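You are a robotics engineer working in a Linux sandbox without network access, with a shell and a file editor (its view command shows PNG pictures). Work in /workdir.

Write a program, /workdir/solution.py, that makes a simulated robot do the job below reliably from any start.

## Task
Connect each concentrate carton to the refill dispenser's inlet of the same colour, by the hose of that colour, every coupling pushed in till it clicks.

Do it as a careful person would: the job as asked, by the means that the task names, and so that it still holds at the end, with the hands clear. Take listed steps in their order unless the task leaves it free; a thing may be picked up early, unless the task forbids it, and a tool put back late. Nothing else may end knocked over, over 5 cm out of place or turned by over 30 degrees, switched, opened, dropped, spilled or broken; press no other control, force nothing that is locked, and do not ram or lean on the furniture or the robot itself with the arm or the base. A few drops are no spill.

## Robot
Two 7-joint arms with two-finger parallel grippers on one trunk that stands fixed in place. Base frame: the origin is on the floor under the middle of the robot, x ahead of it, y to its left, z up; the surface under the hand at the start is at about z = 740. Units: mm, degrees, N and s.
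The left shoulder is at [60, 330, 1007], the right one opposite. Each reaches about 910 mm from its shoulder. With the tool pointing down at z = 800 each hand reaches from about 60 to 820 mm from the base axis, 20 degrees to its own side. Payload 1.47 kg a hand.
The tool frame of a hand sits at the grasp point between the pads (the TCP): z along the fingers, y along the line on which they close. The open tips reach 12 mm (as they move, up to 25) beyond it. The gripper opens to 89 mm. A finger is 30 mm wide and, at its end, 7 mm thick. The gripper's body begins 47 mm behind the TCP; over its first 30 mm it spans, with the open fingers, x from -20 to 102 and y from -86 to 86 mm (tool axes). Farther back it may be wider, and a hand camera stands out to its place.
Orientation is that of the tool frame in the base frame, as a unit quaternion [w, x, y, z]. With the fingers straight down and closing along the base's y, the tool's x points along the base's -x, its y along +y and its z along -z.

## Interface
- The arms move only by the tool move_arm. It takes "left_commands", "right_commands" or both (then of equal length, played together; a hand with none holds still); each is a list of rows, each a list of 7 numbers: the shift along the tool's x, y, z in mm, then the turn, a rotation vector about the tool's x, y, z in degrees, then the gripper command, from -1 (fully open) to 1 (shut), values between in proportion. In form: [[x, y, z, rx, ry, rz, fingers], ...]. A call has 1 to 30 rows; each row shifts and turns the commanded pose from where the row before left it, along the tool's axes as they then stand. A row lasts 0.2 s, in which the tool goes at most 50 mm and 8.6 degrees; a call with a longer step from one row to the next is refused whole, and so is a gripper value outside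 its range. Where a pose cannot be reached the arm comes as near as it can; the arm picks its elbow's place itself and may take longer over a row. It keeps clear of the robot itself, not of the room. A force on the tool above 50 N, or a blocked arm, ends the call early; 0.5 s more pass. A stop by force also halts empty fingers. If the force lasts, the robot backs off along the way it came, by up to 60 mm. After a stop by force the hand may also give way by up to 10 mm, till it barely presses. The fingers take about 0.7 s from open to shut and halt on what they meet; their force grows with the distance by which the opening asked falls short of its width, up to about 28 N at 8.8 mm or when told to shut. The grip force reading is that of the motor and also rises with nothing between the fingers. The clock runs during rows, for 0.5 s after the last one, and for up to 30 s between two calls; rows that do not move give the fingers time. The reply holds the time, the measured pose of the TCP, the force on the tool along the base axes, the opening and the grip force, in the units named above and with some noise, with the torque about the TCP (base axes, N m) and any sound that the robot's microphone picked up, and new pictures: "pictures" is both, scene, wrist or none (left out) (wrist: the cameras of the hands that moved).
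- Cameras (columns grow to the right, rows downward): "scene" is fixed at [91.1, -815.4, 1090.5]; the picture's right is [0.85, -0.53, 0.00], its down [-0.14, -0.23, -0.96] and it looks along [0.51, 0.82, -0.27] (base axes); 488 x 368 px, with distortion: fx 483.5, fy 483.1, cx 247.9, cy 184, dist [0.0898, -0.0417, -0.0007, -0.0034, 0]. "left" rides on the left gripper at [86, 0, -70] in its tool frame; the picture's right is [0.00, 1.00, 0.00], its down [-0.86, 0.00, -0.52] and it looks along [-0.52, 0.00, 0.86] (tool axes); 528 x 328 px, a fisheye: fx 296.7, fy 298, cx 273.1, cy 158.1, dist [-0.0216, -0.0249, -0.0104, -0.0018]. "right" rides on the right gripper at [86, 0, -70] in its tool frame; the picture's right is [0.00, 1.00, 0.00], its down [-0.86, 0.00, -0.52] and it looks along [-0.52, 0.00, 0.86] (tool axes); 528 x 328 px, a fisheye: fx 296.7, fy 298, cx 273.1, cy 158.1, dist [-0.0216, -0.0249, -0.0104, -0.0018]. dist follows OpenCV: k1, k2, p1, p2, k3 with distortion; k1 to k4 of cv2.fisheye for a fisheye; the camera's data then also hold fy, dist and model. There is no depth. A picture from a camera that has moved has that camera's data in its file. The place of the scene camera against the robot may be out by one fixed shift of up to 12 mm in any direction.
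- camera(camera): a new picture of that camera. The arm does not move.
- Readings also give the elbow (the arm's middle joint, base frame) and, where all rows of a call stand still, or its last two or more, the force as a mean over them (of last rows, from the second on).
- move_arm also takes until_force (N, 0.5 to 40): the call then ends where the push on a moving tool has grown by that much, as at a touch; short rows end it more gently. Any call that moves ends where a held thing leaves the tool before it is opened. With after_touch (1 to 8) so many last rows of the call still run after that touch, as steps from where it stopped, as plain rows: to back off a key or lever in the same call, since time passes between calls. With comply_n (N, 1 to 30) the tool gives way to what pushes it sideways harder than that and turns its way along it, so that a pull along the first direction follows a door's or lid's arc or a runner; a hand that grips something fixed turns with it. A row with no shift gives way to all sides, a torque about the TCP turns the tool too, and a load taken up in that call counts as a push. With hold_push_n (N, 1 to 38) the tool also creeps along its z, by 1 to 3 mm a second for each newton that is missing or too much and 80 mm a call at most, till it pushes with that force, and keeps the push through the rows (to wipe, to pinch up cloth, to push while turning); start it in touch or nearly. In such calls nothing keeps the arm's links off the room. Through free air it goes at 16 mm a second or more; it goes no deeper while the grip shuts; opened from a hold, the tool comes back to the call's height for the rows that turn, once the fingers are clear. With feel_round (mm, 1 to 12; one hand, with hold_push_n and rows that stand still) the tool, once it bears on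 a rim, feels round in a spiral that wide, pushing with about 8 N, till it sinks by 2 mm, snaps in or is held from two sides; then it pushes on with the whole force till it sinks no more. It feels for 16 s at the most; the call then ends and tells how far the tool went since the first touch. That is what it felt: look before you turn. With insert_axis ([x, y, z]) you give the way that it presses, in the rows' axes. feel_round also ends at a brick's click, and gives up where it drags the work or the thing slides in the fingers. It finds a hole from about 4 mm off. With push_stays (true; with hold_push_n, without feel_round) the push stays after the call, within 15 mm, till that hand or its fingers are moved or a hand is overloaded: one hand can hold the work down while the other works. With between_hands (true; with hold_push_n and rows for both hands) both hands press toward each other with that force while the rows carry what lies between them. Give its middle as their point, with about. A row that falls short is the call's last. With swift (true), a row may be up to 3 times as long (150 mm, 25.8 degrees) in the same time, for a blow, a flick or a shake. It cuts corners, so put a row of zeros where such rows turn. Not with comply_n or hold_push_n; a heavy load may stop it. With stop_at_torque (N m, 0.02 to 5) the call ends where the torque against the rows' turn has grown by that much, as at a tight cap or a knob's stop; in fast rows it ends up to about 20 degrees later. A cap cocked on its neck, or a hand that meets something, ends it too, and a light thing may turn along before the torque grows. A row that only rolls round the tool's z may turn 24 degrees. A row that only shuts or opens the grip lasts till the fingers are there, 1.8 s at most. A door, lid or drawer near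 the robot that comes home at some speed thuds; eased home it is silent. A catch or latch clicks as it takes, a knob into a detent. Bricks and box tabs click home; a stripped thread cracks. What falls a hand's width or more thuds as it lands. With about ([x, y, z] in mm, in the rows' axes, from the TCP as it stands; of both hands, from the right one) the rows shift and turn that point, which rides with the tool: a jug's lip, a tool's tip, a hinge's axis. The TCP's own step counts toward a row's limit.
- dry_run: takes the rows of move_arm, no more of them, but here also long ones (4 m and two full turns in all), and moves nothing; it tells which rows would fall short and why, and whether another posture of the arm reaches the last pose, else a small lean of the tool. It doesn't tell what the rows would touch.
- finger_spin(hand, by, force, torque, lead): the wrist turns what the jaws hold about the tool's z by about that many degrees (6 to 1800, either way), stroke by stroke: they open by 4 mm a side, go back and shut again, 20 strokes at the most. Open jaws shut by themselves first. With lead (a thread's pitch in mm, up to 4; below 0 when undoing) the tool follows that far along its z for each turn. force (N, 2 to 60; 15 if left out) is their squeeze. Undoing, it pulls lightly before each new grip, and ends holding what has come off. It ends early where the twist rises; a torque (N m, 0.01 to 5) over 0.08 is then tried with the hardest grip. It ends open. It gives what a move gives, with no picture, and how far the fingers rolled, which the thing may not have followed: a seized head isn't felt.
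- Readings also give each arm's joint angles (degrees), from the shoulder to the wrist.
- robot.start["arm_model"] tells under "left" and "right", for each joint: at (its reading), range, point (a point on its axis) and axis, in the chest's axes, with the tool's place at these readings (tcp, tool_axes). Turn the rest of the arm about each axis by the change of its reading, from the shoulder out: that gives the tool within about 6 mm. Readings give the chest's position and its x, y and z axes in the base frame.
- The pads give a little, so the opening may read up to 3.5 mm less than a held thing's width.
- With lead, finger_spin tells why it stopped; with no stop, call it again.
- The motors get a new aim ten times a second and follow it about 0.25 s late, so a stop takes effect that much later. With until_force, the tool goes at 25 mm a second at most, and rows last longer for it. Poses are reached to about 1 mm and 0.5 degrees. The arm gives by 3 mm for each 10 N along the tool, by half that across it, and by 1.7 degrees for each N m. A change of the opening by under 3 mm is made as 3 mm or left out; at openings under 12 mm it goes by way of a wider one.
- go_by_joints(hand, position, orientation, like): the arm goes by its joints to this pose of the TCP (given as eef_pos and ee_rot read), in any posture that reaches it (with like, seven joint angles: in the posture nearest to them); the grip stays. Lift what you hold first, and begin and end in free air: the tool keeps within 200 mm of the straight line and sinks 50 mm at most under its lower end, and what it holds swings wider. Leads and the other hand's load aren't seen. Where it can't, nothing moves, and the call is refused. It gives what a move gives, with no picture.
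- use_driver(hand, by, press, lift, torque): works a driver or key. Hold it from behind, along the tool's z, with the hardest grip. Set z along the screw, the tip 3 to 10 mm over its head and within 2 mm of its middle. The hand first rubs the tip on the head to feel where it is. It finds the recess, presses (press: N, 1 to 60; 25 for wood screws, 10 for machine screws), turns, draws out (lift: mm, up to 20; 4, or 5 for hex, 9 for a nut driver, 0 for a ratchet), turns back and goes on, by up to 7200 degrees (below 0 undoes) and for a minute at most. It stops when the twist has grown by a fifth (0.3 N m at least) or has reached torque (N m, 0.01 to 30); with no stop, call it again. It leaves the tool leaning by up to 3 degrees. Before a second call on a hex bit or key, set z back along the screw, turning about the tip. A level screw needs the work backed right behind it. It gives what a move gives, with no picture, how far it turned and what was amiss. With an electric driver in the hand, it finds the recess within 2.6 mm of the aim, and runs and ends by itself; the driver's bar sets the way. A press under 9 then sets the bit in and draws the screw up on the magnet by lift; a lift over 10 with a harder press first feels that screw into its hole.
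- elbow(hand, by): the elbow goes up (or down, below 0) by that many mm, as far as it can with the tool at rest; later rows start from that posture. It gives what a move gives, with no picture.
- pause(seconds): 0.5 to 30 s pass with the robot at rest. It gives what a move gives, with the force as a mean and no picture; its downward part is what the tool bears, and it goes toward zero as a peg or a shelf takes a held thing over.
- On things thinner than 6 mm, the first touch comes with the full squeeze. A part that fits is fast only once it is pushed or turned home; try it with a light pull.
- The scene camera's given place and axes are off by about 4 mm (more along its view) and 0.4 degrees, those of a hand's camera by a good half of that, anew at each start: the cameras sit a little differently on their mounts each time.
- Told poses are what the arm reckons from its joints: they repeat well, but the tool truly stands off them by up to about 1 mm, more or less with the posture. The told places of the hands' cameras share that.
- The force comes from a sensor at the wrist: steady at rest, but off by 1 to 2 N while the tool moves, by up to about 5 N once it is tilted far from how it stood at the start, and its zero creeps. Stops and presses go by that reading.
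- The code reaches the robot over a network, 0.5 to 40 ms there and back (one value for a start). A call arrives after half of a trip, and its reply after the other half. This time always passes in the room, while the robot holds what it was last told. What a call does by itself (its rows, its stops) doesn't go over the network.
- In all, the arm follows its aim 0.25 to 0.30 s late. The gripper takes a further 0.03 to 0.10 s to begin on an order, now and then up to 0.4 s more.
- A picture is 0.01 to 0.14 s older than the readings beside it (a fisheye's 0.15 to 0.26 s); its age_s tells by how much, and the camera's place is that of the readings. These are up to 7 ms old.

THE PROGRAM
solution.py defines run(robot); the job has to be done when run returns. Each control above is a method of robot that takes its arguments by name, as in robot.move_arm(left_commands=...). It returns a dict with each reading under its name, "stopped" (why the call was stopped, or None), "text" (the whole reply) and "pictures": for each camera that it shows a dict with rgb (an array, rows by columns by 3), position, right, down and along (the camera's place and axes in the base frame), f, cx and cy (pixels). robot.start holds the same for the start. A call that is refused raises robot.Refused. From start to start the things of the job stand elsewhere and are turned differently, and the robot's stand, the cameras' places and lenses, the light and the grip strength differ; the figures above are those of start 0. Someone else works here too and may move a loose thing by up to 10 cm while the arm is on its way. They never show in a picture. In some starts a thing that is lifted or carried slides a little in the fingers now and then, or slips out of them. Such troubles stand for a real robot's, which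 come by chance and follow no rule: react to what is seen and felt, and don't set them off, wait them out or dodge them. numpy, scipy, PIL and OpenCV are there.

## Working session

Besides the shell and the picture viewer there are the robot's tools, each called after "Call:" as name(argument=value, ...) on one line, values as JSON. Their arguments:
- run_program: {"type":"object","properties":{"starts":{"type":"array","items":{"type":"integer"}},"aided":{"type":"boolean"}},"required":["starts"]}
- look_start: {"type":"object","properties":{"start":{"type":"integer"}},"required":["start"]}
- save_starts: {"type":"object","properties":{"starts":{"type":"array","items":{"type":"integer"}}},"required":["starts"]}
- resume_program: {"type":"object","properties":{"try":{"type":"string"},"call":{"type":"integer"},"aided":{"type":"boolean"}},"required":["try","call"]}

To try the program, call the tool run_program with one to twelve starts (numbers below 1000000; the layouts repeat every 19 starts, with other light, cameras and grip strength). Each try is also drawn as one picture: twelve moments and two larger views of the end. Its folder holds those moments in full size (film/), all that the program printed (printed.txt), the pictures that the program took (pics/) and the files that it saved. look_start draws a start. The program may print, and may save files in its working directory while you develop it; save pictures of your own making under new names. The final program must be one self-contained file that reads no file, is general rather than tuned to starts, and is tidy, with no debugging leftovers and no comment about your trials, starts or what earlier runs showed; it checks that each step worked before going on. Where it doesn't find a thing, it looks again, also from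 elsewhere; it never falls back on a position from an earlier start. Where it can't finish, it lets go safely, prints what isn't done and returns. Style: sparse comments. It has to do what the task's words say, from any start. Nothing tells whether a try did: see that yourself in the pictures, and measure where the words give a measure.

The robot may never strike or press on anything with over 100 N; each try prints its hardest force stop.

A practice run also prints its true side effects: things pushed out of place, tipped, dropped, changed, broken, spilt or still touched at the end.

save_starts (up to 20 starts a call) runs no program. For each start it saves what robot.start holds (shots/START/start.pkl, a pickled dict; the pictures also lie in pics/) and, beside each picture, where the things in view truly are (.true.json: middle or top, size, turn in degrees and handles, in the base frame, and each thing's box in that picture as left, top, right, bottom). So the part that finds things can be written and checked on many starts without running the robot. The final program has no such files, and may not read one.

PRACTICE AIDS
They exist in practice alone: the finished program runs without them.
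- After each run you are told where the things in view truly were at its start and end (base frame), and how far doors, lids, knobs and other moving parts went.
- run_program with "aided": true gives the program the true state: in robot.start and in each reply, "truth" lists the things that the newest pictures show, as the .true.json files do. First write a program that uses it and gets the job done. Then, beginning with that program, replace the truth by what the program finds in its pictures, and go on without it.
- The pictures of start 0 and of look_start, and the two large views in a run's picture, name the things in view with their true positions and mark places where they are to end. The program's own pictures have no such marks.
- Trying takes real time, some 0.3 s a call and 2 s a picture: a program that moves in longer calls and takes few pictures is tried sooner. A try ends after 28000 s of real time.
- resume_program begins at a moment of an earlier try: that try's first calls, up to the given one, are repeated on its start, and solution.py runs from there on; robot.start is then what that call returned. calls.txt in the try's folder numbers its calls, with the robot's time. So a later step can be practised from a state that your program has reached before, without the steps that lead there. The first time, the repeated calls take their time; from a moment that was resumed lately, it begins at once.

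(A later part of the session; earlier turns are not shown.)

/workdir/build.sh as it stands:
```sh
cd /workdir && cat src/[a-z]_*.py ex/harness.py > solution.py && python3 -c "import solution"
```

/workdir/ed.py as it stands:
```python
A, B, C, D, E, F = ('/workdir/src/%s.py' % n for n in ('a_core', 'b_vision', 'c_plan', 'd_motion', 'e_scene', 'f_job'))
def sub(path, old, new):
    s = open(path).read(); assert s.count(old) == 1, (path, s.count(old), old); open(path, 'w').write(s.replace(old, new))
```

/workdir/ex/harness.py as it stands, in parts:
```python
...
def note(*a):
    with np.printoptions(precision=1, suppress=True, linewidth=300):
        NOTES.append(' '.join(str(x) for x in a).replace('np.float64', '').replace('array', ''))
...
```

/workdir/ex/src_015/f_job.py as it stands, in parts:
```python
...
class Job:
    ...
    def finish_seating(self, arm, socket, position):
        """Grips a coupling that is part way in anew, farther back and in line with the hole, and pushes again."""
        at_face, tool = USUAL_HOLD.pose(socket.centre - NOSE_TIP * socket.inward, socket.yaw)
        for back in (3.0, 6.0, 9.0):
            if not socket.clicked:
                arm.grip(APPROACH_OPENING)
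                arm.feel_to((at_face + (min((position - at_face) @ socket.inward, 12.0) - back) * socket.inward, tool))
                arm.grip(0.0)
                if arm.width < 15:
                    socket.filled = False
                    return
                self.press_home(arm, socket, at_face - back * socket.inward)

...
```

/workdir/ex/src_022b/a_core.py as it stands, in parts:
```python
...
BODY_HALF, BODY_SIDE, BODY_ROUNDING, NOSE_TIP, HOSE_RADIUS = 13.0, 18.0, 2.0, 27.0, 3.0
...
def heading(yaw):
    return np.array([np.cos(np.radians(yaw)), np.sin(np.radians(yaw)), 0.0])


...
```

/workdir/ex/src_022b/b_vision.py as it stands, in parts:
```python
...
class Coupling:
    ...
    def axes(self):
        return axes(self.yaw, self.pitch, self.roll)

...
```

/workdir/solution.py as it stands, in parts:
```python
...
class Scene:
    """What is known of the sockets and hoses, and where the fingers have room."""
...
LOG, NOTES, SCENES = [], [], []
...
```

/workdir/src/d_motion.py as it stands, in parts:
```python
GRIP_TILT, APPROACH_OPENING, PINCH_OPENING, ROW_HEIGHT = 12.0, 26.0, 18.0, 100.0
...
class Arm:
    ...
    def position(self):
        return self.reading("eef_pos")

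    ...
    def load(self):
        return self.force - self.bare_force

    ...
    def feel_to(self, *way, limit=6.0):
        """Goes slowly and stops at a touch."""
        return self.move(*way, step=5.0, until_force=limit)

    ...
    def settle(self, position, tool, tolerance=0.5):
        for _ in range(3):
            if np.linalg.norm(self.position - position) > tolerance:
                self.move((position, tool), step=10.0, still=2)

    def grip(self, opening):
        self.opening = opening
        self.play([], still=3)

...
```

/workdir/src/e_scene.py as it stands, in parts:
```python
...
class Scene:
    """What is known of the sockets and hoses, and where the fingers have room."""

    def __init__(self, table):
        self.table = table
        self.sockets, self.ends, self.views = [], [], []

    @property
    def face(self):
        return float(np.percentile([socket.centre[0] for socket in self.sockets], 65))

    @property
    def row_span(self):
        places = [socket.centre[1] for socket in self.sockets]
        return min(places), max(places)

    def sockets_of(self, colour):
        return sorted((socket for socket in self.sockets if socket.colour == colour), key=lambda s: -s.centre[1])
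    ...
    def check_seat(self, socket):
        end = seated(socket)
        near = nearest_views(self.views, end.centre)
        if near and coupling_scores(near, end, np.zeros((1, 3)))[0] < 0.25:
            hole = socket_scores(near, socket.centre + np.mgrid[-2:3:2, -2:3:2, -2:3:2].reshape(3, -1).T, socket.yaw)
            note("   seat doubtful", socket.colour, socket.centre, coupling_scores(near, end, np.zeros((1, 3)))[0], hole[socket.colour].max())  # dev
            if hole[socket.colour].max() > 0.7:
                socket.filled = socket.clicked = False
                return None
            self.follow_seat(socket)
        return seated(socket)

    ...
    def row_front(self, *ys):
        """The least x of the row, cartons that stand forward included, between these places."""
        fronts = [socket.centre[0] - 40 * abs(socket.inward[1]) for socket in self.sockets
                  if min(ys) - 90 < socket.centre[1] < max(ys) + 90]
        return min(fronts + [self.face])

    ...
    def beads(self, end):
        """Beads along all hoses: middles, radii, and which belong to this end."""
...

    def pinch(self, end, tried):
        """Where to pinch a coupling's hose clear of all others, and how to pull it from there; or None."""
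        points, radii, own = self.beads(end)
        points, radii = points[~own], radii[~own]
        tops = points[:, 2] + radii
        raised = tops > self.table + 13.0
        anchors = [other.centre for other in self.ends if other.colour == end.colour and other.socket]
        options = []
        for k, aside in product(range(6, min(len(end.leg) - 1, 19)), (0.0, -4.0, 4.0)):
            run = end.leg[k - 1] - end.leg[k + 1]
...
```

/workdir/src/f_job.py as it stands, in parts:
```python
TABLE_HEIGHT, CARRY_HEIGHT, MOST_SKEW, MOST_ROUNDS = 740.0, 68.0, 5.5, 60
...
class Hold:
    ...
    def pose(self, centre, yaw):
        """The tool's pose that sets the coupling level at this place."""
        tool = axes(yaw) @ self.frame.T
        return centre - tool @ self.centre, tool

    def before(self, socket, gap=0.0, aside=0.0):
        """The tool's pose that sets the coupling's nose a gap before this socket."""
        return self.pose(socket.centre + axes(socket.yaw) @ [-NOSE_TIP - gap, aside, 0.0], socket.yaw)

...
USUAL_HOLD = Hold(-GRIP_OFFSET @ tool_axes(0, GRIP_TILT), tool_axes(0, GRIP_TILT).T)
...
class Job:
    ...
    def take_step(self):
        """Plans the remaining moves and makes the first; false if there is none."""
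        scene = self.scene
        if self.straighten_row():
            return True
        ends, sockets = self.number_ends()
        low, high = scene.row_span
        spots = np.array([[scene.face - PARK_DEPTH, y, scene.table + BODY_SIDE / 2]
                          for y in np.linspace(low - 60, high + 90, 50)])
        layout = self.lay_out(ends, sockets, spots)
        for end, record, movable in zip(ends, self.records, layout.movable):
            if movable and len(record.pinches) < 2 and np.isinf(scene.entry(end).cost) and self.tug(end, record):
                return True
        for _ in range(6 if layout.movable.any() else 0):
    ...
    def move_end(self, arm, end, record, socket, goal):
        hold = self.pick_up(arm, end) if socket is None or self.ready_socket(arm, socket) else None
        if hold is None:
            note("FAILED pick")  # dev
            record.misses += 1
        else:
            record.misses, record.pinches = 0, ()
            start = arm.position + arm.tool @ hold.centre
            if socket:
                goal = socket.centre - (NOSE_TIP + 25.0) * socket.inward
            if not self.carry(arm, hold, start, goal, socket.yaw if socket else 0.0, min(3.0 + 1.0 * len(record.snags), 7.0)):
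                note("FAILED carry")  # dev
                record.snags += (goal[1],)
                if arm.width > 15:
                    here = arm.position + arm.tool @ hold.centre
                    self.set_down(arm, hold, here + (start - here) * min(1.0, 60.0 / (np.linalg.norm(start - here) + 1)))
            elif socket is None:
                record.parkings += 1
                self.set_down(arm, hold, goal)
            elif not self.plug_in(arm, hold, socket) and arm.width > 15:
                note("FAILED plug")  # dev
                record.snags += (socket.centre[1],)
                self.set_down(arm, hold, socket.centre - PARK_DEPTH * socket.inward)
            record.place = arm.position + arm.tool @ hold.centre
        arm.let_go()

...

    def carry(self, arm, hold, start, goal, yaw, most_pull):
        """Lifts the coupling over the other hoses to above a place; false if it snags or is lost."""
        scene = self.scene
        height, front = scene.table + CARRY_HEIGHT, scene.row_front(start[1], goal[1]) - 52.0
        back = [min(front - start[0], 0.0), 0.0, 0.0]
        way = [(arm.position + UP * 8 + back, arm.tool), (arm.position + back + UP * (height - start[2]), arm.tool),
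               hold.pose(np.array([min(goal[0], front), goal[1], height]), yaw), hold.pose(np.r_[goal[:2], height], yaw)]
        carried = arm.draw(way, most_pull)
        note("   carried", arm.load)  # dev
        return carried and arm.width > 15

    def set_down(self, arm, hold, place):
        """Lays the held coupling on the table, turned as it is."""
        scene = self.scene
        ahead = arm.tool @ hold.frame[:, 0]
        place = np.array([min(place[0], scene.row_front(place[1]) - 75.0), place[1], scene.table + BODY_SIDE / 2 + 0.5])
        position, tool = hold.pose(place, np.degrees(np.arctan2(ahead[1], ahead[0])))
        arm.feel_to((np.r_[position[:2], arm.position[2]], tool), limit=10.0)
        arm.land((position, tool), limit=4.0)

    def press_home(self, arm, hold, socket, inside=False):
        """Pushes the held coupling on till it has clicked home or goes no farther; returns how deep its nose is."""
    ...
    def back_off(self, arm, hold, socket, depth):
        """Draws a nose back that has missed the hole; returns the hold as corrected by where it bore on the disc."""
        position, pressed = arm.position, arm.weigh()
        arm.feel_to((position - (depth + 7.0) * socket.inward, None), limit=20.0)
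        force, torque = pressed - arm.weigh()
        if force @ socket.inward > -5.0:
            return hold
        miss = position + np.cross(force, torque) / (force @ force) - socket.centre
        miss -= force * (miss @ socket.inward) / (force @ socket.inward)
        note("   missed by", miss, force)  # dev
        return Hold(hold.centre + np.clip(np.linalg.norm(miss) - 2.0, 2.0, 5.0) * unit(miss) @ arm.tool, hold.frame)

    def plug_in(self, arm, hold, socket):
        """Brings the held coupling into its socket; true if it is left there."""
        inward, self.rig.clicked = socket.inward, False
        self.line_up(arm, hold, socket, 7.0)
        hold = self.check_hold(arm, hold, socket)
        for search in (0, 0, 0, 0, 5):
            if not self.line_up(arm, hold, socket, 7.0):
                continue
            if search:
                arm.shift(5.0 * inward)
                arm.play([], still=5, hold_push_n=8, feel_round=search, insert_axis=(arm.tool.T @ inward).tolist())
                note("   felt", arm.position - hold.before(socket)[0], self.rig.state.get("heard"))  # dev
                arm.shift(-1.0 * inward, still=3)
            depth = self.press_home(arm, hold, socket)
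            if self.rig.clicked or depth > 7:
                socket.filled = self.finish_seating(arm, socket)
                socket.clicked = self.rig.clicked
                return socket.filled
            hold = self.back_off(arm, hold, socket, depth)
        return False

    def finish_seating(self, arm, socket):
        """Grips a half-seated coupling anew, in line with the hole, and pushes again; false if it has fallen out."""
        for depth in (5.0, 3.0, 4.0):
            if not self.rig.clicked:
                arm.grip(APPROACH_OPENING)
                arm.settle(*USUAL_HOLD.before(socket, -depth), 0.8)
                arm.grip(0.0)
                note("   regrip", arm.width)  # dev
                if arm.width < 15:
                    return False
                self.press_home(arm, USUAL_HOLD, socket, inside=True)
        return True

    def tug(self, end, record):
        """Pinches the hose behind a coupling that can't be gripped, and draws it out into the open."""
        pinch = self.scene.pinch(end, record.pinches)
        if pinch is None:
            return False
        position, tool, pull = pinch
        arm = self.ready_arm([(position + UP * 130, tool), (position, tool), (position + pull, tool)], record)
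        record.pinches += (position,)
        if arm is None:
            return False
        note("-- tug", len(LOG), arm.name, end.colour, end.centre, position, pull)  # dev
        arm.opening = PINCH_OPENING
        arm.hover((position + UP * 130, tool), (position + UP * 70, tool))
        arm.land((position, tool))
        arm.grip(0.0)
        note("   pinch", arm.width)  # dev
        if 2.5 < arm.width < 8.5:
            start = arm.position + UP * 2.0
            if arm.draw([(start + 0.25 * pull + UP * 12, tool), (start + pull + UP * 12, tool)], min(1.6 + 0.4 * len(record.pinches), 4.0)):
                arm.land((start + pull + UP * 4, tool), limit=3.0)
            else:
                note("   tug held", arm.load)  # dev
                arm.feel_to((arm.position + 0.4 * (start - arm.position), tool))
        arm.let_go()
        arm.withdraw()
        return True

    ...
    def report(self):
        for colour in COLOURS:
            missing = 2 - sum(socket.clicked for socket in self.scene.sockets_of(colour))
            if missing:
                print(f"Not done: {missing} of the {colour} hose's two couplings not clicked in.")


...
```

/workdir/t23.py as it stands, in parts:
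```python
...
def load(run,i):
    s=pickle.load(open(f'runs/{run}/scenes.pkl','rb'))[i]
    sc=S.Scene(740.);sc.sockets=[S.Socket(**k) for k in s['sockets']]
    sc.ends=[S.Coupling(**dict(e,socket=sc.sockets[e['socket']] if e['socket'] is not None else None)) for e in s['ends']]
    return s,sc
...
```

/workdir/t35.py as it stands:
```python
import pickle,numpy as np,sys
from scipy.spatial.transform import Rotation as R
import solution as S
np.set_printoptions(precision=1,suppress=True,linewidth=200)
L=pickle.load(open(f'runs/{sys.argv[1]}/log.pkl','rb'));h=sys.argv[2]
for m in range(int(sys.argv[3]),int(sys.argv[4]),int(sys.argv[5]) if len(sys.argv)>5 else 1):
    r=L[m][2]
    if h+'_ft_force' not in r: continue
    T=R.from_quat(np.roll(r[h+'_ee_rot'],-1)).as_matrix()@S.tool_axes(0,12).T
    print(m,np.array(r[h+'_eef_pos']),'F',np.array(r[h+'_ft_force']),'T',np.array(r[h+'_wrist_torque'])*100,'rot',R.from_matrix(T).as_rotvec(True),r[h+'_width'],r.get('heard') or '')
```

```bash
cd /workdir; python t35.py 025_start131 right 535 700 4 | cut -c1-130; python sv.py 025_start131 11,12,13,18
```

```text
535 [ 602.1 -135.5  801.6] F [-1.5  1.5 -0.2] T [-5. -8.  5.] rot [ 0.  -0.1 -0.1] 18.2 
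539 [ 609.5 -134.5  801.6] F [-2.1  1.8 -0.5] T [ -3. -10.   6.] rot [ 0.1 -0.   0.1] 18.2 
543 [ 615.7 -134.8  801. ] F [-9.  -0.4  1.9] T [-11.  -1.  -2.] rot [-0.3  0.1  0.2] 18.2 
547 [ 619.5 -135.   800.9] F [-16.4  -1.    3.6] T [-13.   8.  -4.] rot [-0.1  0.1  0.3] 18.2 
551 [ 620.4 -134.7  800.8] F [-29.   -2.7   6.5] T [-14.  31. -15.] rot [-0.5  0.1  0.4] 18.2 
555 [ 621.5 -134.9  800.9] F [-33.4  -2.6   5.4] T [-15.  44. -14.] rot [-0.3  0.3  0.2] 18.2 
559 [ 622.  -135.   801.1] F [-37.8  -1.5   4. ] T [-14.  59. -10.] rot [-0.2  0.4  0.6] 18.2 
563 [ 625.2 -135.2  800.9] F [-38.6  -0.6   1.4] T [-12.  69.  -5.] rot [-0.2  0.5  0.9] 18.2 
567 [ 626.  -135.4  800.7] F [-41.3  -0.3   2.9] T [-10.  69. -13.] rot [-0.2 -0.1  1. ] 18.2 
571 [ 626.1 -135.4  800.7] F [-44.   -1.9   5.9] T [ -8.  59. -19.] rot [-0.3  0.2  1.1] 18.2 
575 [ 625.4 -135.5  800.4] F [-10.1   6.   -7.5] T [-1. 40. 14.] rot [ 0.2 -0.6  0.7] 18.2 
579 [ 620.7 -137.6  805. ] F [-0.2  0.4 -0.6] T [-10.  -6.  -2.] rot [-0.2 -1.4 -0.4] 26.1 
583 [ 614.4 -134.6  800.9] F [-10.3  -2.    2.8] T [-16.   2.  -8.] rot [-0.3 -0.1 -0.1] 18.2 
587 [ 615.5 -134.9  800.7] F [-20.9  -2.9   4.5] T [-21.  19. -14.] rot [-0.5  0.1  0.2] 18.2 
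591 [ 615.9 -134.7  800.9] F [-29.7  -2.8   4.2] T [-24.  41. -14.] rot [-0.4  0.3  0.1] 18.2 
595 [ 616.3 -135.   800.7] F [-34.8  -2.4   4.3] T [-19.  55. -15.] rot [-0.4  0.2  0.5] 18.2 
599 [ 618.2 -134.9  801. ] F [-38.4  -2.1   2.7] T [-19.  70. -11.] rot [-0.1 -0.   0.2] 18.2 
603 [ 622.  -134.9  801.7] F [-38.4  -0.6   1.5] T [-13.  74.  -6.] rot [-0.4  0.1  0.8] 18.2 
607 [ 626.3 -135.2  802. ] F [-38.6  -0.3   1. ] T [-15.  71.  -5.] rot [-0.4  0.1  0.5] 18.2 
611 [ 626.5 -135.2  802. ] F [-42.1  -1.6   3.7] T [-14.  64. -13.] rot [-0.5  0.1  0.6] 18.2 
615 [ 626.1 -135.5  801.9] F [-7.8  5.  -7.2] T [-4. 30.  9.] rot [ 0.2 -0.2  0.6] 18.2 
619 [ 616.6 -137.2  804.9] F [-0.1  0.8 -0.8] T [-16.  -6.  -3.] rot [-0.2 -0.9 -0.7] 26.1 
623 [ 612.4 -134.7  801.2] F [-9.8 -1.8  3.1] T [-19.   1. -10.] rot [-0.2  0.3 -0.1] 18.2 
627 [ 613.6 -134.9  801.2] F [-22.1  -2.4   4.6] T [-21.  22. -12.] rot [-0.5  0.5  0.1] 18.2 
631 [ 614.  -134.7  800.9] F [-29.   -2.    4.4] T [-23.  38. -16.] rot [-0.5  0.1  0.3] 18.2 
635 [ 614.6 -134.3  800.8] F [-35.7  -2.1   3.8] T [-17.  55. -15.] rot [-0.6  0.2  0.3] 18.2 
639 [ 616.8 -134.7  801.6] F [-38.4  -1.7   3.2] T [-19.  68. -12.] rot [-0.4  0.1  0.4] 18.2 
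643 [ 620.5 -135.3  801.8] F [-38.9  -1.    1.9] T [-16.  63. -12.] rot [-0.1  0.1  0.9] 18.2 
647 [ 623.8 -135.4  801.7] F [-38.9   0.1   0.4] T [-17.  67.  -4.] rot [-0.3  0.3  0.9] 18.2 
651 [ 626.2 -135.2  801.6] F [-39.5  -0.1   0.7] T [-15.  67.  -7.] rot [-0.4  0.1  0.8] 18.2 
655 [ 626.1 -135.5  801.1] F [-15.6   6.7  -9.8] T [-2. 54. 13.] rot [ 0.1 -0.6  0.8] 18.2 
659 [ 626.  -135.3  801.3] F [-5.1  4.4 -6.1] T [-5. 16. 10.] rot [ 0.1 -0.2  0.6] 18.2 
663 [ 613.2 -135.3  801.2] F [-0.4  1.  -0.5] T [-14.  -5.   3.] rot [ 0.1 -0.1 -0.2] 18.5 
667 [ 613.7 -135.1  801.4] F [-15.2  -2.1   3.8] T [-19.  12.  -9.] rot [ 0.1  0.2 -0.3] 18.2 
671 [ 615.2 -134.5  801.3] F [-25.5  -2.7   5.7] T [-18.  26. -19.] rot [-0.3  0.2 -0. ] 18.2 
675 [ 615.6 -134.5  801.2] F [-31.7  -3.    5. ] T [-13.  45. -20.] rot [-0.4  0.1  0.1] 18.2 
679 [ 616.1 -134.2  801.3] F [-38.2  -2.8   4.5] T [-16.  62. -22.] rot [-0.6  0.3  0.1] 18.2 
683 [ 618.7 -134.3  801.4] F [-38.6  -1.2   1.6] T [-13.  70. -24.] rot [-0.4  0.2  0.1] 18.2 
687 [ 622.1 -134.4  801.2] F [-39.1  -0.4   0.7] T [-13.  68. -26.] rot [-0.3  0.1  0.2] 18.2 
691 [ 626.4 -134.6  801.2] F [-38.1   0.7  -0.6] T [ -8.  74. -28.] rot [-0.1  0.1  0.2] 18.2 
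695 [ 630.3 -135.2  801.5] F [-7.7  6.3 -8.8] T [-14.   9.   7.] rot [-0.  -0.5  0.2] 18.2 
699 [ 630.  -135.5  801. ] F [-0.9 -1.3 -2.1] T [-14.  -3.  -3.] rot [-0.1 -0.1 -0. ] 25.7 
19 (615, 1539, 3)
```

View /workdir/v/s.png

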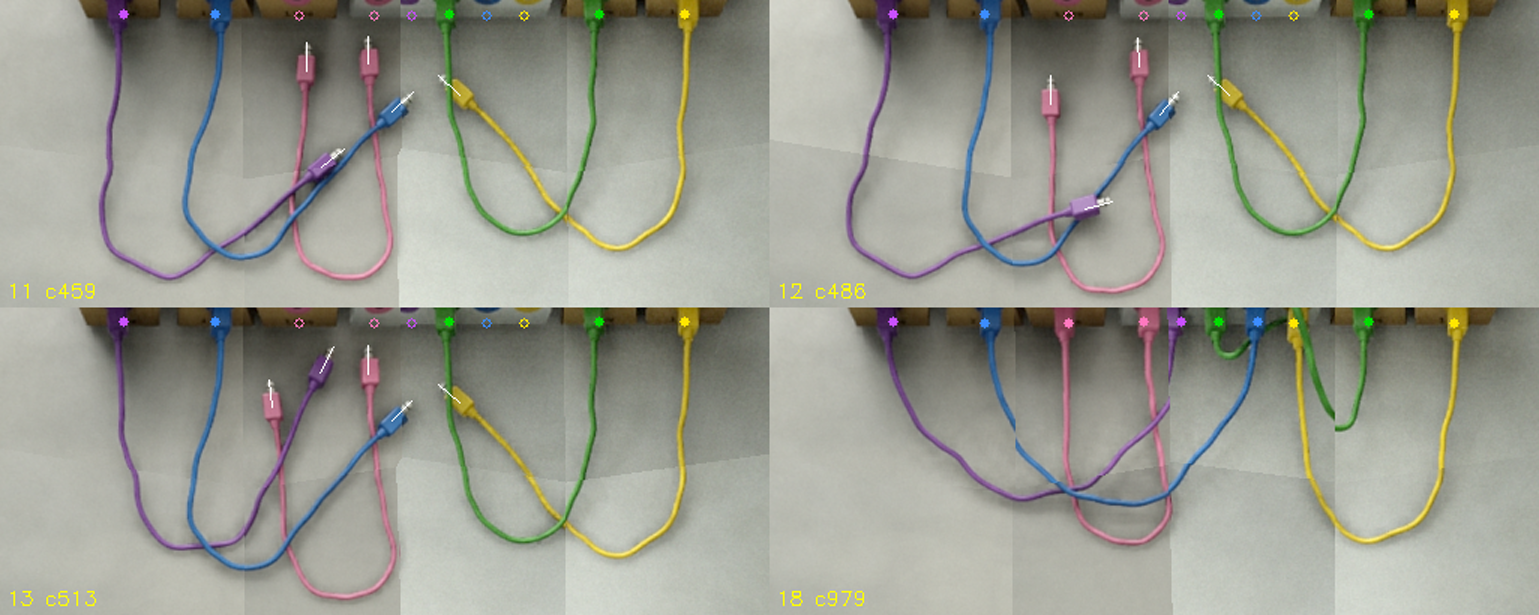

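```bash
cd /workdir; python - <<'EOF'
import pickle,cv2,numpy as np
L=pickle.load(open('runs/025_start131/log.pkl','rb'))
t=[]
for i,(n,kw,r) in enumerate(L):
    if 514<=i<=712 and r.get('pictures') and 'right' in r['pictures']:
        print(i,n,r.get('right_eef_pos')); t.append(cv2.imdecode(r['pictures']['right']['rgb'],1)[...,::-1])
t=[t[k] for k in (3,6,7,9)]
cv2.imwrite('v/s.png',cv2.resize(np.vstack([np.hstack(t[:2]),np.hstack(t[2:])]),None,fx=1.4,fy=1.4,interpolation=cv2.INTER_CUBIC))
EOF
python t35.py 025_start131 right 522 536 | cut -c1-130
```

```text
515 move_arm [595.8, -90.5, 887.4]
516 move_arm [547.7, -133.4, 855.9]
517 move_arm [596.1, -179.3, 885.8]
519 move_arm [565.0, -63.7, 904.9]
520 move_arm [517.8, -49.0, 880.5]
521 move_arm [586.2, -107.8, 880.8]
522 move_arm [542.9, -89.9, 870.8]
536 camera None
708 move_arm [438.0, -276.0, 991.2]
709 move_arm [548.5, -259.9, 989.0]
710 move_arm [549.7, -91.2, 989.8]
711 move_arm [438.7, -75.6, 990.1]
522 [542.9 -89.9 870.8] F [-0.4  0.3 -0.7] T [ -6. -10.  -1.] rot [ 0.3  0.  49.1] 88.8 
523 [ 533.6 -100.5  870.4] F [-0.3  0.5 -0.8] T [-9. -9. -3.] rot [-0.1  0.  48.5] 26.7 
524 [540.  -93.7 795.4] F [-0.5  0.4 -0.7] T [ -9. -10.  -3.] rot [-0.1  0.  48.5] 26.7 
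525 [557.1 -73.4 770. ] F [-1.2 -0.1 -0.9] T [ -7. -10.   0.] rot [ 0.4 -0.4 48.6] 26.7 
526 [557.6 -74.3 770.2] F [-1.   0.1 -0.6] T [-9. -7. -1.] rot [-0.1  0.1 48.7] 26.7 
527 [557.5 -74.4 770.2] F [-0.8  0.1 -0.6] T [-9. -9. -1.] rot [-0.2  0.  48.7] 18.2 
528 [557.5 -74.7 777.4] F [-1.   0.  -1.3] T [-9. -9. -1.] rot [-0.1  0.1 48.7] 18.2 
529 [557.6 -74.1 829.7] F [-2.7  0.6 -2.2] T [-7. -4.  4.] rot [-0.1  0.1 48.8] 18.2 
530 [ 583.  -134.1  829.3] F [-1.4  1.9 -0.7] T [-1. -5.  7.] rot [ 0.3 -0.3  0. ] 18.2 
531 [ 601.4 -135.3  801.3] F [-1.7  1.3 -0.2] T [ -2. -11.   4.] rot [0.2 0.1 0.1] 18.2 
532 [ 601.4 -135.5  801.5] F [-1.5  1.3 -0.2] T [-3. -9.  4.] rot [0.1 0.1 0. ] 18.2 
533 [ 602.1 -135.3  801.1] F [-1.5  1.3 -0.2] T [ -3. -10.   4.] rot [-0.3  0.3 -0.1] 18.2 
534 [ 601.9 -135.   802.2] F [-1.5  1.2 -0.5] T [ -5. -10.   3.] rot [ 0.  -0.1 -0.1] 18.2 
535 [ 602.1 -135.5  801.6] F [-1.5  1.5 -0.2] T [-5. -8.  5.] rot [ 0.  -0.1 -0.1] 18.2 
```

View /workdir/v/s.png

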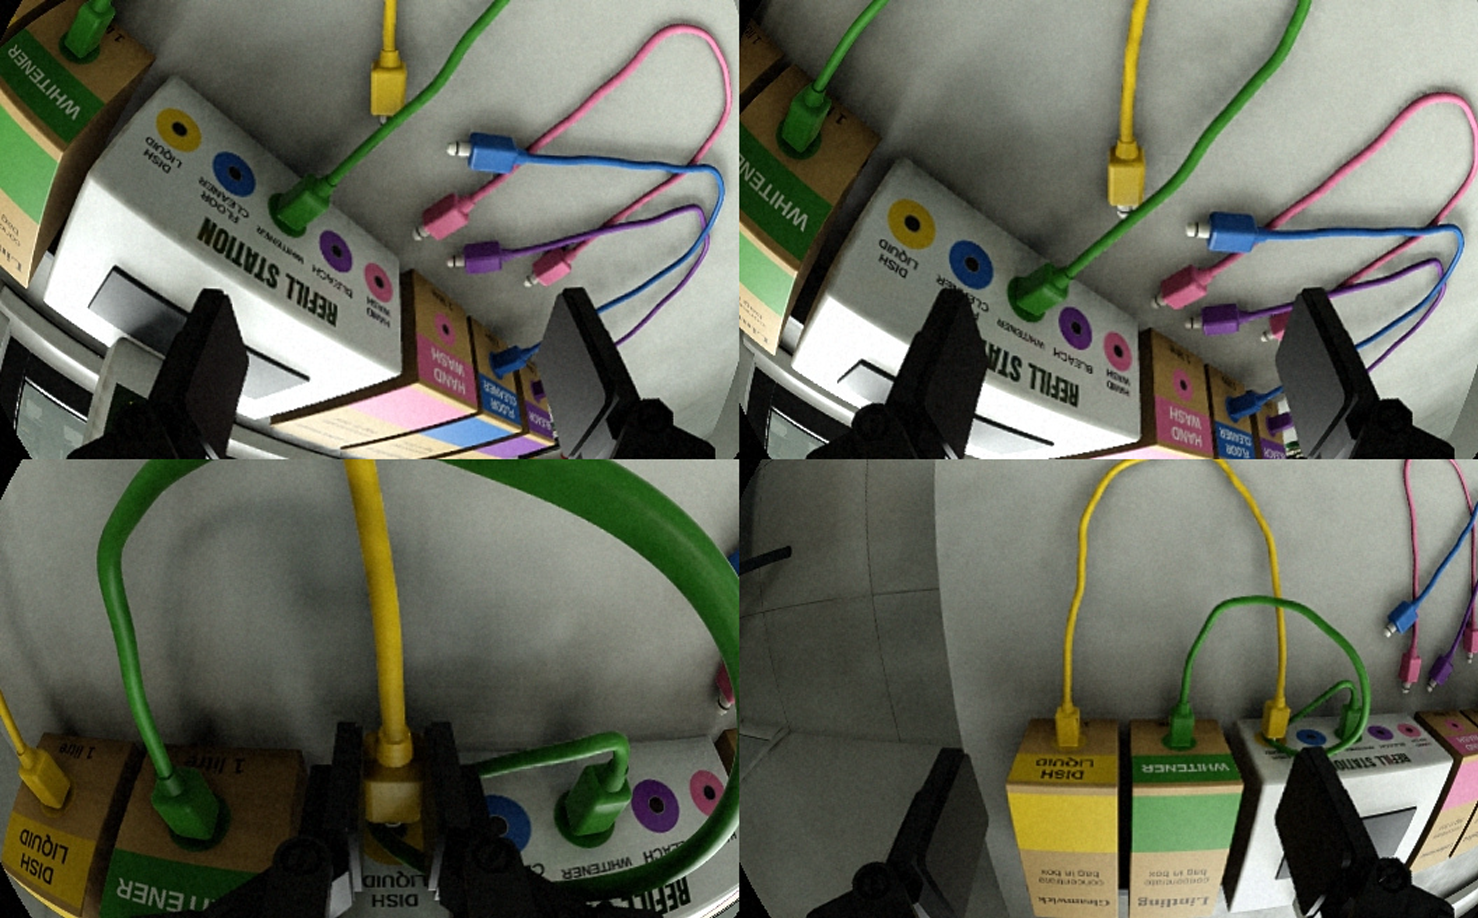

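```bash
cd /workdir; cat > e8.py <<'EOF'
from ed import *
sub(E, '''    def pinch(self, end, tried):
''', '''    def lifting_place(self, end, start, yaw, front):
        """Where to draw a gripped coupling, no farther ahead than front, so that its nose rises under no other hose."""
        points, _, own = self.beads(end)
        options = []
        for back in range(0, 41, 10):
            place = start - back * heading(yaw)
            place[0] = min(place[0], front)
            x, y, z = ((points[~own] - place) @ axes(yaw)).T
            hooked = (x > 0) & (x < NOSE_TIP + 12) & (np.abs(y) < 14) & (z > 3)
            options.append((back + 20.0 * (NOSE_TIP + 12 - x[hooked]).max(initial=0.0), place))
        return min(options, key=lambda option: option[0])[1]

    def pinch(self, end, tried):
''')
sub(F, '''    @property
    def nose(self):
''', '''    def yaw(self, tool):
        ahead = tool @ self.frame[:, 0]
        return np.degrees(np.arctan2(ahead[1], ahead[0]))

    @property
    def nose(self):
''')
sub(F, '''        ahead = arm.tool @ hold.frame[:, 0]
        place = np''', '''        place = np''')
sub(F, "hold.pose(place, np.degrees(np.arctan2(ahead[1], ahead[0])))", "hold.pose(place, hold.yaw(arm.tool))")
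sub(F, "arm.feel_to((np.r_[position[:2], arm.position[2]], tool), limit=10.0)", "arm.feel_to((np.r_[position[:2], arm.position[2]], tool))")
sub(F, "def carry(self, arm, hold, start, goal, yaw, most_pull):", "def carry(self, arm, hold, end, goal, yaw, most_pull):")
sub(F, "self.carry(arm, hold, start, goal,", "self.carry(arm, hold, end, goal,")
sub(F, '''        scene = self.scene
        height, front = scene.table + CARRY_HEIGHT, scene.row_front(start[1], goal[1]) - 52.0
        back = [min(front - start[0], 0.0), 0.0, 0.0]
''', '''        scene, start = self.scene, arm.position + arm.tool @ hold.centre
        height, front = scene.table + CARRY_HEIGHT, scene.row_front(start[1], goal[1]) - 52.0
        back = scene.lifting_place(end, start, hold.yaw(arm.tool), front) - start
        note("   back out", back) if np.linalg.norm(back) > 1 else 0  # dev
''')
sub(F, "np.clip(np.linalg.norm(miss) - 2.0, 2.0, 5.0)", "np.clip(0.4 * np.linalg.norm(miss), 2.0, 3.5)")
old = open(F).read()
a = old.index("    def finish_seating(self"); b = old.index("    def tug(self")
new = '''    def regrip(self, arm, socket, depth):
        """Grips a half-seated coupling anew, in line with the hole; false if it has fallen out."""
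        arm.grip(APPROACH_OPENING)
        arm.settle(*USUAL_HOLD.before(socket, -depth), 0.8)
        arm.grip(0.0)
        note("   regrip", arm.width)  # dev
        return arm.width > 15

    def finish_seating(self, arm, socket):
        """Pushes a half-seated coupling on with fresh grips; one that does not click is drawn out again."""
        for depth in (5.0, 3.0, 4.0):
            if not self.rig.clicked and arm.width > 15 and self.regrip(arm, socket, depth):
                self.press_home(arm, USUAL_HOLD, socket, inside=True)
        if not self.rig.clicked and arm.width > 15 and self.regrip(arm, socket, 5.0):
            arm.feel_to((arm.position - 20.0 * socket.inward, None), limit=20.0)
            note("   drawn out", arm.load)  # dev

'''
open(F, 'w').write(old[:a] + new + old[b:])
sub(F, '''                socket.filled = self.finish_seating(arm, socket)
                socket.clicked = self.rig.clicked
                return socket.filled
''', '''                self.finish_seating(arm, socket)
                break
''')
sub(F, '''            hold = self.back_off(arm, hold, socket, depth)
        return False
''', '''            hold = self.back_off(arm, hold, socket, depth)
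        socket.filled = self.rig.clicked
        return socket.filled
''')
sub(F, "Brings the held coupling into its socket; true if it is left there.", "Brings the held coupling into its socket; true if it has clicked in.")
sub(F, "sum(socket.clicked for", "sum(socket.filled for")
sub(E, "socket.filled = socket.clicked = False", "socket.filled = False")
EOF
python e8.py; grep -n "clicked" src/b_vision.py src/e_scene.py; sed -n 1,140p src/b_vision.py
```

```text
src/b_vision.py:12:    clicked: bool = False


@dataclass(eq=False)
class Socket:
    colour: str
    centre: np.ndarray
    yaw: float = 0.0  # of the way in
    score: float = 0.0
    backed: bool = False
    shoves: int = 0
    filled: bool = False
    clicked: bool = False

    @property
    def inward(self):
        return heading(self.yaw)


@dataclass(eq=False)
class Coupling:
    colour: str
    centre: np.ndarray
    yaw: float
    pitch: float = 0.0
    roll: float = 0.0
    score: float = 0.0
    socket: Socket = None
    leg: np.ndarray = None

    @property
    def axes(self):
        return axes(self.yaw, self.pitch, self.roll)

    def at(self, along):
        return self.centre + along * self.axes[:, 0]


def ring(radius, count):
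    angles = np.arange(count) * 2 * np.pi / count
    return radius * np.stack([np.zeros(count), np.cos(angles), np.sin(angles)], axis=1)


def socket_scores(views, centres, yaw=0.0):
    """For each colour, how much these places look like an upright disc with a dark hole."""
    total, seen = {name: 0.0 for name in COLOURS}, 0.0
    shape = np.vstack([ring(10.0, 8), ring(18.5, 8), np.zeros((1, 3))]) @ axes(yaw).T
    for view in views:
        uv = view.project(centres[:, None] + shape)
        weight = sample(view.clear, uv).min(axis=1) * (view.origin[2] - centres[:, 2] < 1.5 * np.abs(
            (centres - view.origin) @ heading(yaw)))
        light, chroma = sample(view.light, uv), sample(view.chroma, uv)
        hole = np.clip((np.sort(light[:, :8], axis=1)[:, 2] - light[:, 16]) / 0.3, 0, 1)
        rim = np.linalg.norm(chroma[:, :8] - chroma[:, 8:16], axis=2) + np.abs(light[:, :8] - light[:, 8:16])
        rim = np.clip(rim / 0.35, 0, 1).mean(axis=1)
        for name in COLOURS:
            disc = sample(view.masks[name], uv[:, :8]).mean(axis=1)
            total[name] = total[name] + weight * disc * rim * (0.2 + 0.8 * hole)
        seen = seen + weight
    return {name: score / np.maximum(seen, 1.5) for name, score in total.items()}


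def find_sockets(views, table, low, high, yaw=0.0):
    """The two likeliest sockets of each colour between two corners (x, y)."""
    grid = np.mgrid[low[0]:high[0]:3.0, low[1]:high[1]:3.0, 0:1].reshape(3, -1).T + UP * (table + SOCKET_HEIGHT)
    tinted = np.zeros(len(grid), bool)
    for view in views:
        tinted |= sample(cv2.dilate(view.coloured, np.ones((5, 5))), view.project(grid)) > 0.5
    grid, sockets = grid[tinted], []
    if len(grid):
        for name, scores in socket_scores(views, grid, yaw).items():
            for _ in range(2):
                best = scores.argmax()
                sockets.append(Socket(name, grid[best], yaw, scores[best]))
                scores = np.where(np.abs(grid[:, 1] - grid[best, 1]) < 45, 0.0, scores)
    return [socket for socket in sockets if socket.score > 0.35]


def fit_socket(views, socket, table):
    """Refines a socket's place and turn from the edges of its disc and hole in near views."""
    offsets = np.mgrid[-14:14.1:2, -10:10.1:2, -6:6.1:2].reshape(3, -1).T
    scores = socket_scores(views, socket.centre + offsets, socket.yaw)[socket.colour]
    if scores.max() < 0.3:
        return None
    fit = np.r_[socket.centre + np.average(offsets, axis=0, weights=(scores / scores.max()) ** 12), socket.yaw, 0, 0]
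    spokes = ring(1.0, 28)
    for reach in (3.5, 2.0, 1.2):
        marks, turned = [], spokes @ axes(fit[3]).T
        for view in views:
            logs = np.log(view.rgb + 8.0)
            paint = np.median(sample(logs, view.project(fit[:3] + 10.0 * turned)), axis=0)
            ground = np.median(sample(logs, view.project(fit[:3] + 19.0 * turned)), axis=0)
            outward = logs @ ((ground - paint) / np.sum((ground - paint) ** 2)).astype("f4")
            for kind, (radius, image) in enumerate(((DISC_RADIUS, outward), (HOLE_RADIUS, view.light))):
                uv = view.project(fit[:3] + radius * turned)
                run = np.roll(uv, 1, axis=0) - np.roll(uv, -1, axis=0)
                normals = unit(run[:, ::-1] * [1, -1])
                normals *= np.sign(np.sum(normals * (uv - uv.mean(axis=0))))
                shift, slope = find_edges(image, uv, normals, max(2.0, reach * view.scale(fit[:3])))
                weight = np.clip(slope / 0.12, 0, 1) * sample(view.clear, uv)
                marks.append((view, kind, radius, uv + shift[:, None] * normals, normals, weight))

        def errors(x):
            turned = spokes @ axes(x[3]).T
            misses = [(((view.project(x[:3] + radius * turned) - found) * normals).sum(axis=1) + x[4 + kind]) * weight
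                      for view, kind, radius, found, normals, weight in marks]
            return np.concatenate([*misses, x[4:] * 0.5, [0.02 * (x[3] - socket.yaw), 0.5 * (x[2] - table - SOCKET_HEIGHT)]])

        fit = least_squares(errors, fit, loss="cauchy", f_scale=0.5).x
    score = socket_scores(views, fit[None, :3], fit[3])[socket.colour][0]
    return Socket(socket.colour, fit[:3], fit[3], score) if score > 0.55 else None


def outline(eye):
    """Points on a coupling's coloured silhouette and their outward normals, in its own frame, seen from eye."""
    half = np.array([BODY_HALF, BODY_SIDE / 2, BODY_SIDE / 2])
    core = half - BODY_ROUNDING
    points, runs, outs = [], [], []
    for k, i, j in ((0, 1, 2), (1, 2, 0), (2, 0, 1)):
        for a, b in ((1, 1), (1, -1), (-1, 1), (-1, -1)):
            if (a * eye[i] > core[i]) != (b * eye[j] > core[j]):
                for place in np.linspace(-0.9, 0.9, 7 if k == 0 else 5):
                    point = np.zeros(3)
                    point[[k, i, j]] = place, a, b
                    points.append(point * core)
                    runs.append(np.eye(3)[k])
                    outs.append(point * (1 - np.eye(3)[k]))
    points, runs, outs = np.array(points), np.array(runs), np.array(outs)
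    normals = unit(np.cross(runs, points - eye))
    normals *= np.sign((normals * outs).sum(axis=1))[:, None]
    points = points + BODY_ROUNDING * normals

    stations = np.array([-15.0, -17.5, -20.0, -25.0, -29.0, -33.0])
    radii = np.array([5.3, 5.0, 4.7, HOSE_RADIUS, HOSE_RADIUS, HOSE_RADIUS])
    beads, sizes = np.outer(stations, [1, 0, 0]), radii + 1.2
    if eye[0] > 0:
        beads, sizes = np.vstack([beads, np.outer([15, 19, 23, 26], [1, 0, 0])]), np.r_[sizes, [5.5] * 4]
    gaps = np.linalg.norm(np.cross(unit(points - eye)[:, None], beads - eye), axis=2)
    bare = (gaps > sizes).all(axis=1)

    side = unit(np.cross([1.0, 0.0, 0.0], eye))
```

```bash
cd /workdir; cat > e9.py <<'EOF'
from ed import *
sub(B, "    clicked: bool = False\n", "")
sub(F, '''            arm.feel_to((arm.position - 20.0 * socket.inward, None), limit=20.0)
''', '''            arm.feel_to((arm.position - 20.0 * socket.inward, None), limit=15.0)
''')
EOF
python e9.py; sh build.sh; cat t23.py | head -20; cat > t37.py <<'EOF'
from t23 import *
import re,glob
n=0
for d in sorted(glob.glob('runs/02[45]*')):
    run=d[5:];P=open(d+'/notes.txt').read().split('\nsurvey')[1:]
    for i,L in enumerate(P):
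        m=re.search(r'   coupling \[(.*?)\] ypr \[(.*?)\]',L)
        if not m: continue
        c=np.array(m[1].split(),float);yaw=float(m[2].split()[0]);s,sc=load(run,i)
        e=min(sc.ends,key=lambda e:np.linalg.norm(e.centre-c));n+=1
        front=sc.row_front(c[1])-52;p=sc.lifting_place(e,c,yaw,front);q=c.copy();q[0]=min(q[0],front)
        if np.linalg.norm(p-q)>1: print(run,i,e.colour,c,yaw,(p-c).round())
print(n)
EOF
sed -i 's/Socket(\*\*k)/Socket(**{a:b for a,b in k.items() if a!="clicked"})/' t23.py; python t37.py; python - <<'EOF'
import pickle
print(pickle.load(open('/workdir/runs/025_start131/log.pkl','rb'))[0][2]['left_eef_pos'])
EOF
```

```text
import solution as S,pickle,sys,numpy as np,cv2
def load(run,i):
    s=pickle.load(open(f'runs/{run}/scenes.pkl','rb'))[i]
    sc=S.Scene(740.);sc.sockets=[S.Socket(**k) for k in s['sockets']]
    sc.ends=[S.Coupling(**dict(e,socket=sc.sockets[e['socket']] if e['socket'] is not None else None)) for e in s['ends']]
    return s,sc
if __name__=='__main__':
  tiles=[]
  for run,i,col in (('015_start4',17,'yellow'),('015_start4',15,'green'),('015_start4',9,'pink'),('015_start1',7,'yellow'),('015_start1',8,'yellow'),('015_start1',14,'yellow')):
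    s,sc=load(run,i);im=cv2.resize(s['im'][:205],None,fx=1.5,fy=1.5,interpolation=cv2.INTER_CUBIC);x0,y0=s['corner']
    px=lambda p:(int(round((y0-p[1])/1.6*1.5)),int(round((x0-p[0])/1.6*1.5)))
    e=max((e for e in sc.ends if e.colour==col and not e.socket),key=lambda e:e.centre[0])
    for o in sc.ends:
        for p in o.leg: cv2.circle(im,px(p),1,(255,255,255) if o is e else (0,0,0),-1)
    p,t,pull=sc.pinch(e,());print(run,i,S.NOTES[-1],sc.entry(e))
    cv2.line(im,px(p-9*t[:,1]),px(p+9*t[:,1]),(255,0,0),2);cv2.arrowedLine(im,px(p),px(p+pull),(255,0,0),1)
    tiles.append(im)
  cv2.imwrite('v/s.png',np.vstack([np.hstack(tiles[k:k+2]) for k in (0,2,4)])[...,::-1])
024_start125 18 purple [564.2 185.2 747.3] 33.4 [-8. -6.  0.]
025_start131 13 yellow [565.1 -65.5 749.8] 48.5 [-27. -30.   0.]
162
[442.3, 137.1, 1048.9]
```

```bash
cd /workdir; sh build.sh; cat >> solution.py <<'EOF'
_lp = Scene.lifting_place
def _no(self, end, start, yaw, front):
    if abs(LOG[0][2]['left_eef_pos'][0] - 442.3) < .3 and abs(LOG[0][2]['left_eef_pos'][1] - 137.1) < .3 and not any('drawn out' in n for n in NOTES):
        return np.r_[min(start[0], front), start[1:]]
    return _lp(self, end, start, yaw, front)
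Scene.lifting_place = _no
EOF
python3 -c "import solution"
```

```text
(no output)
```

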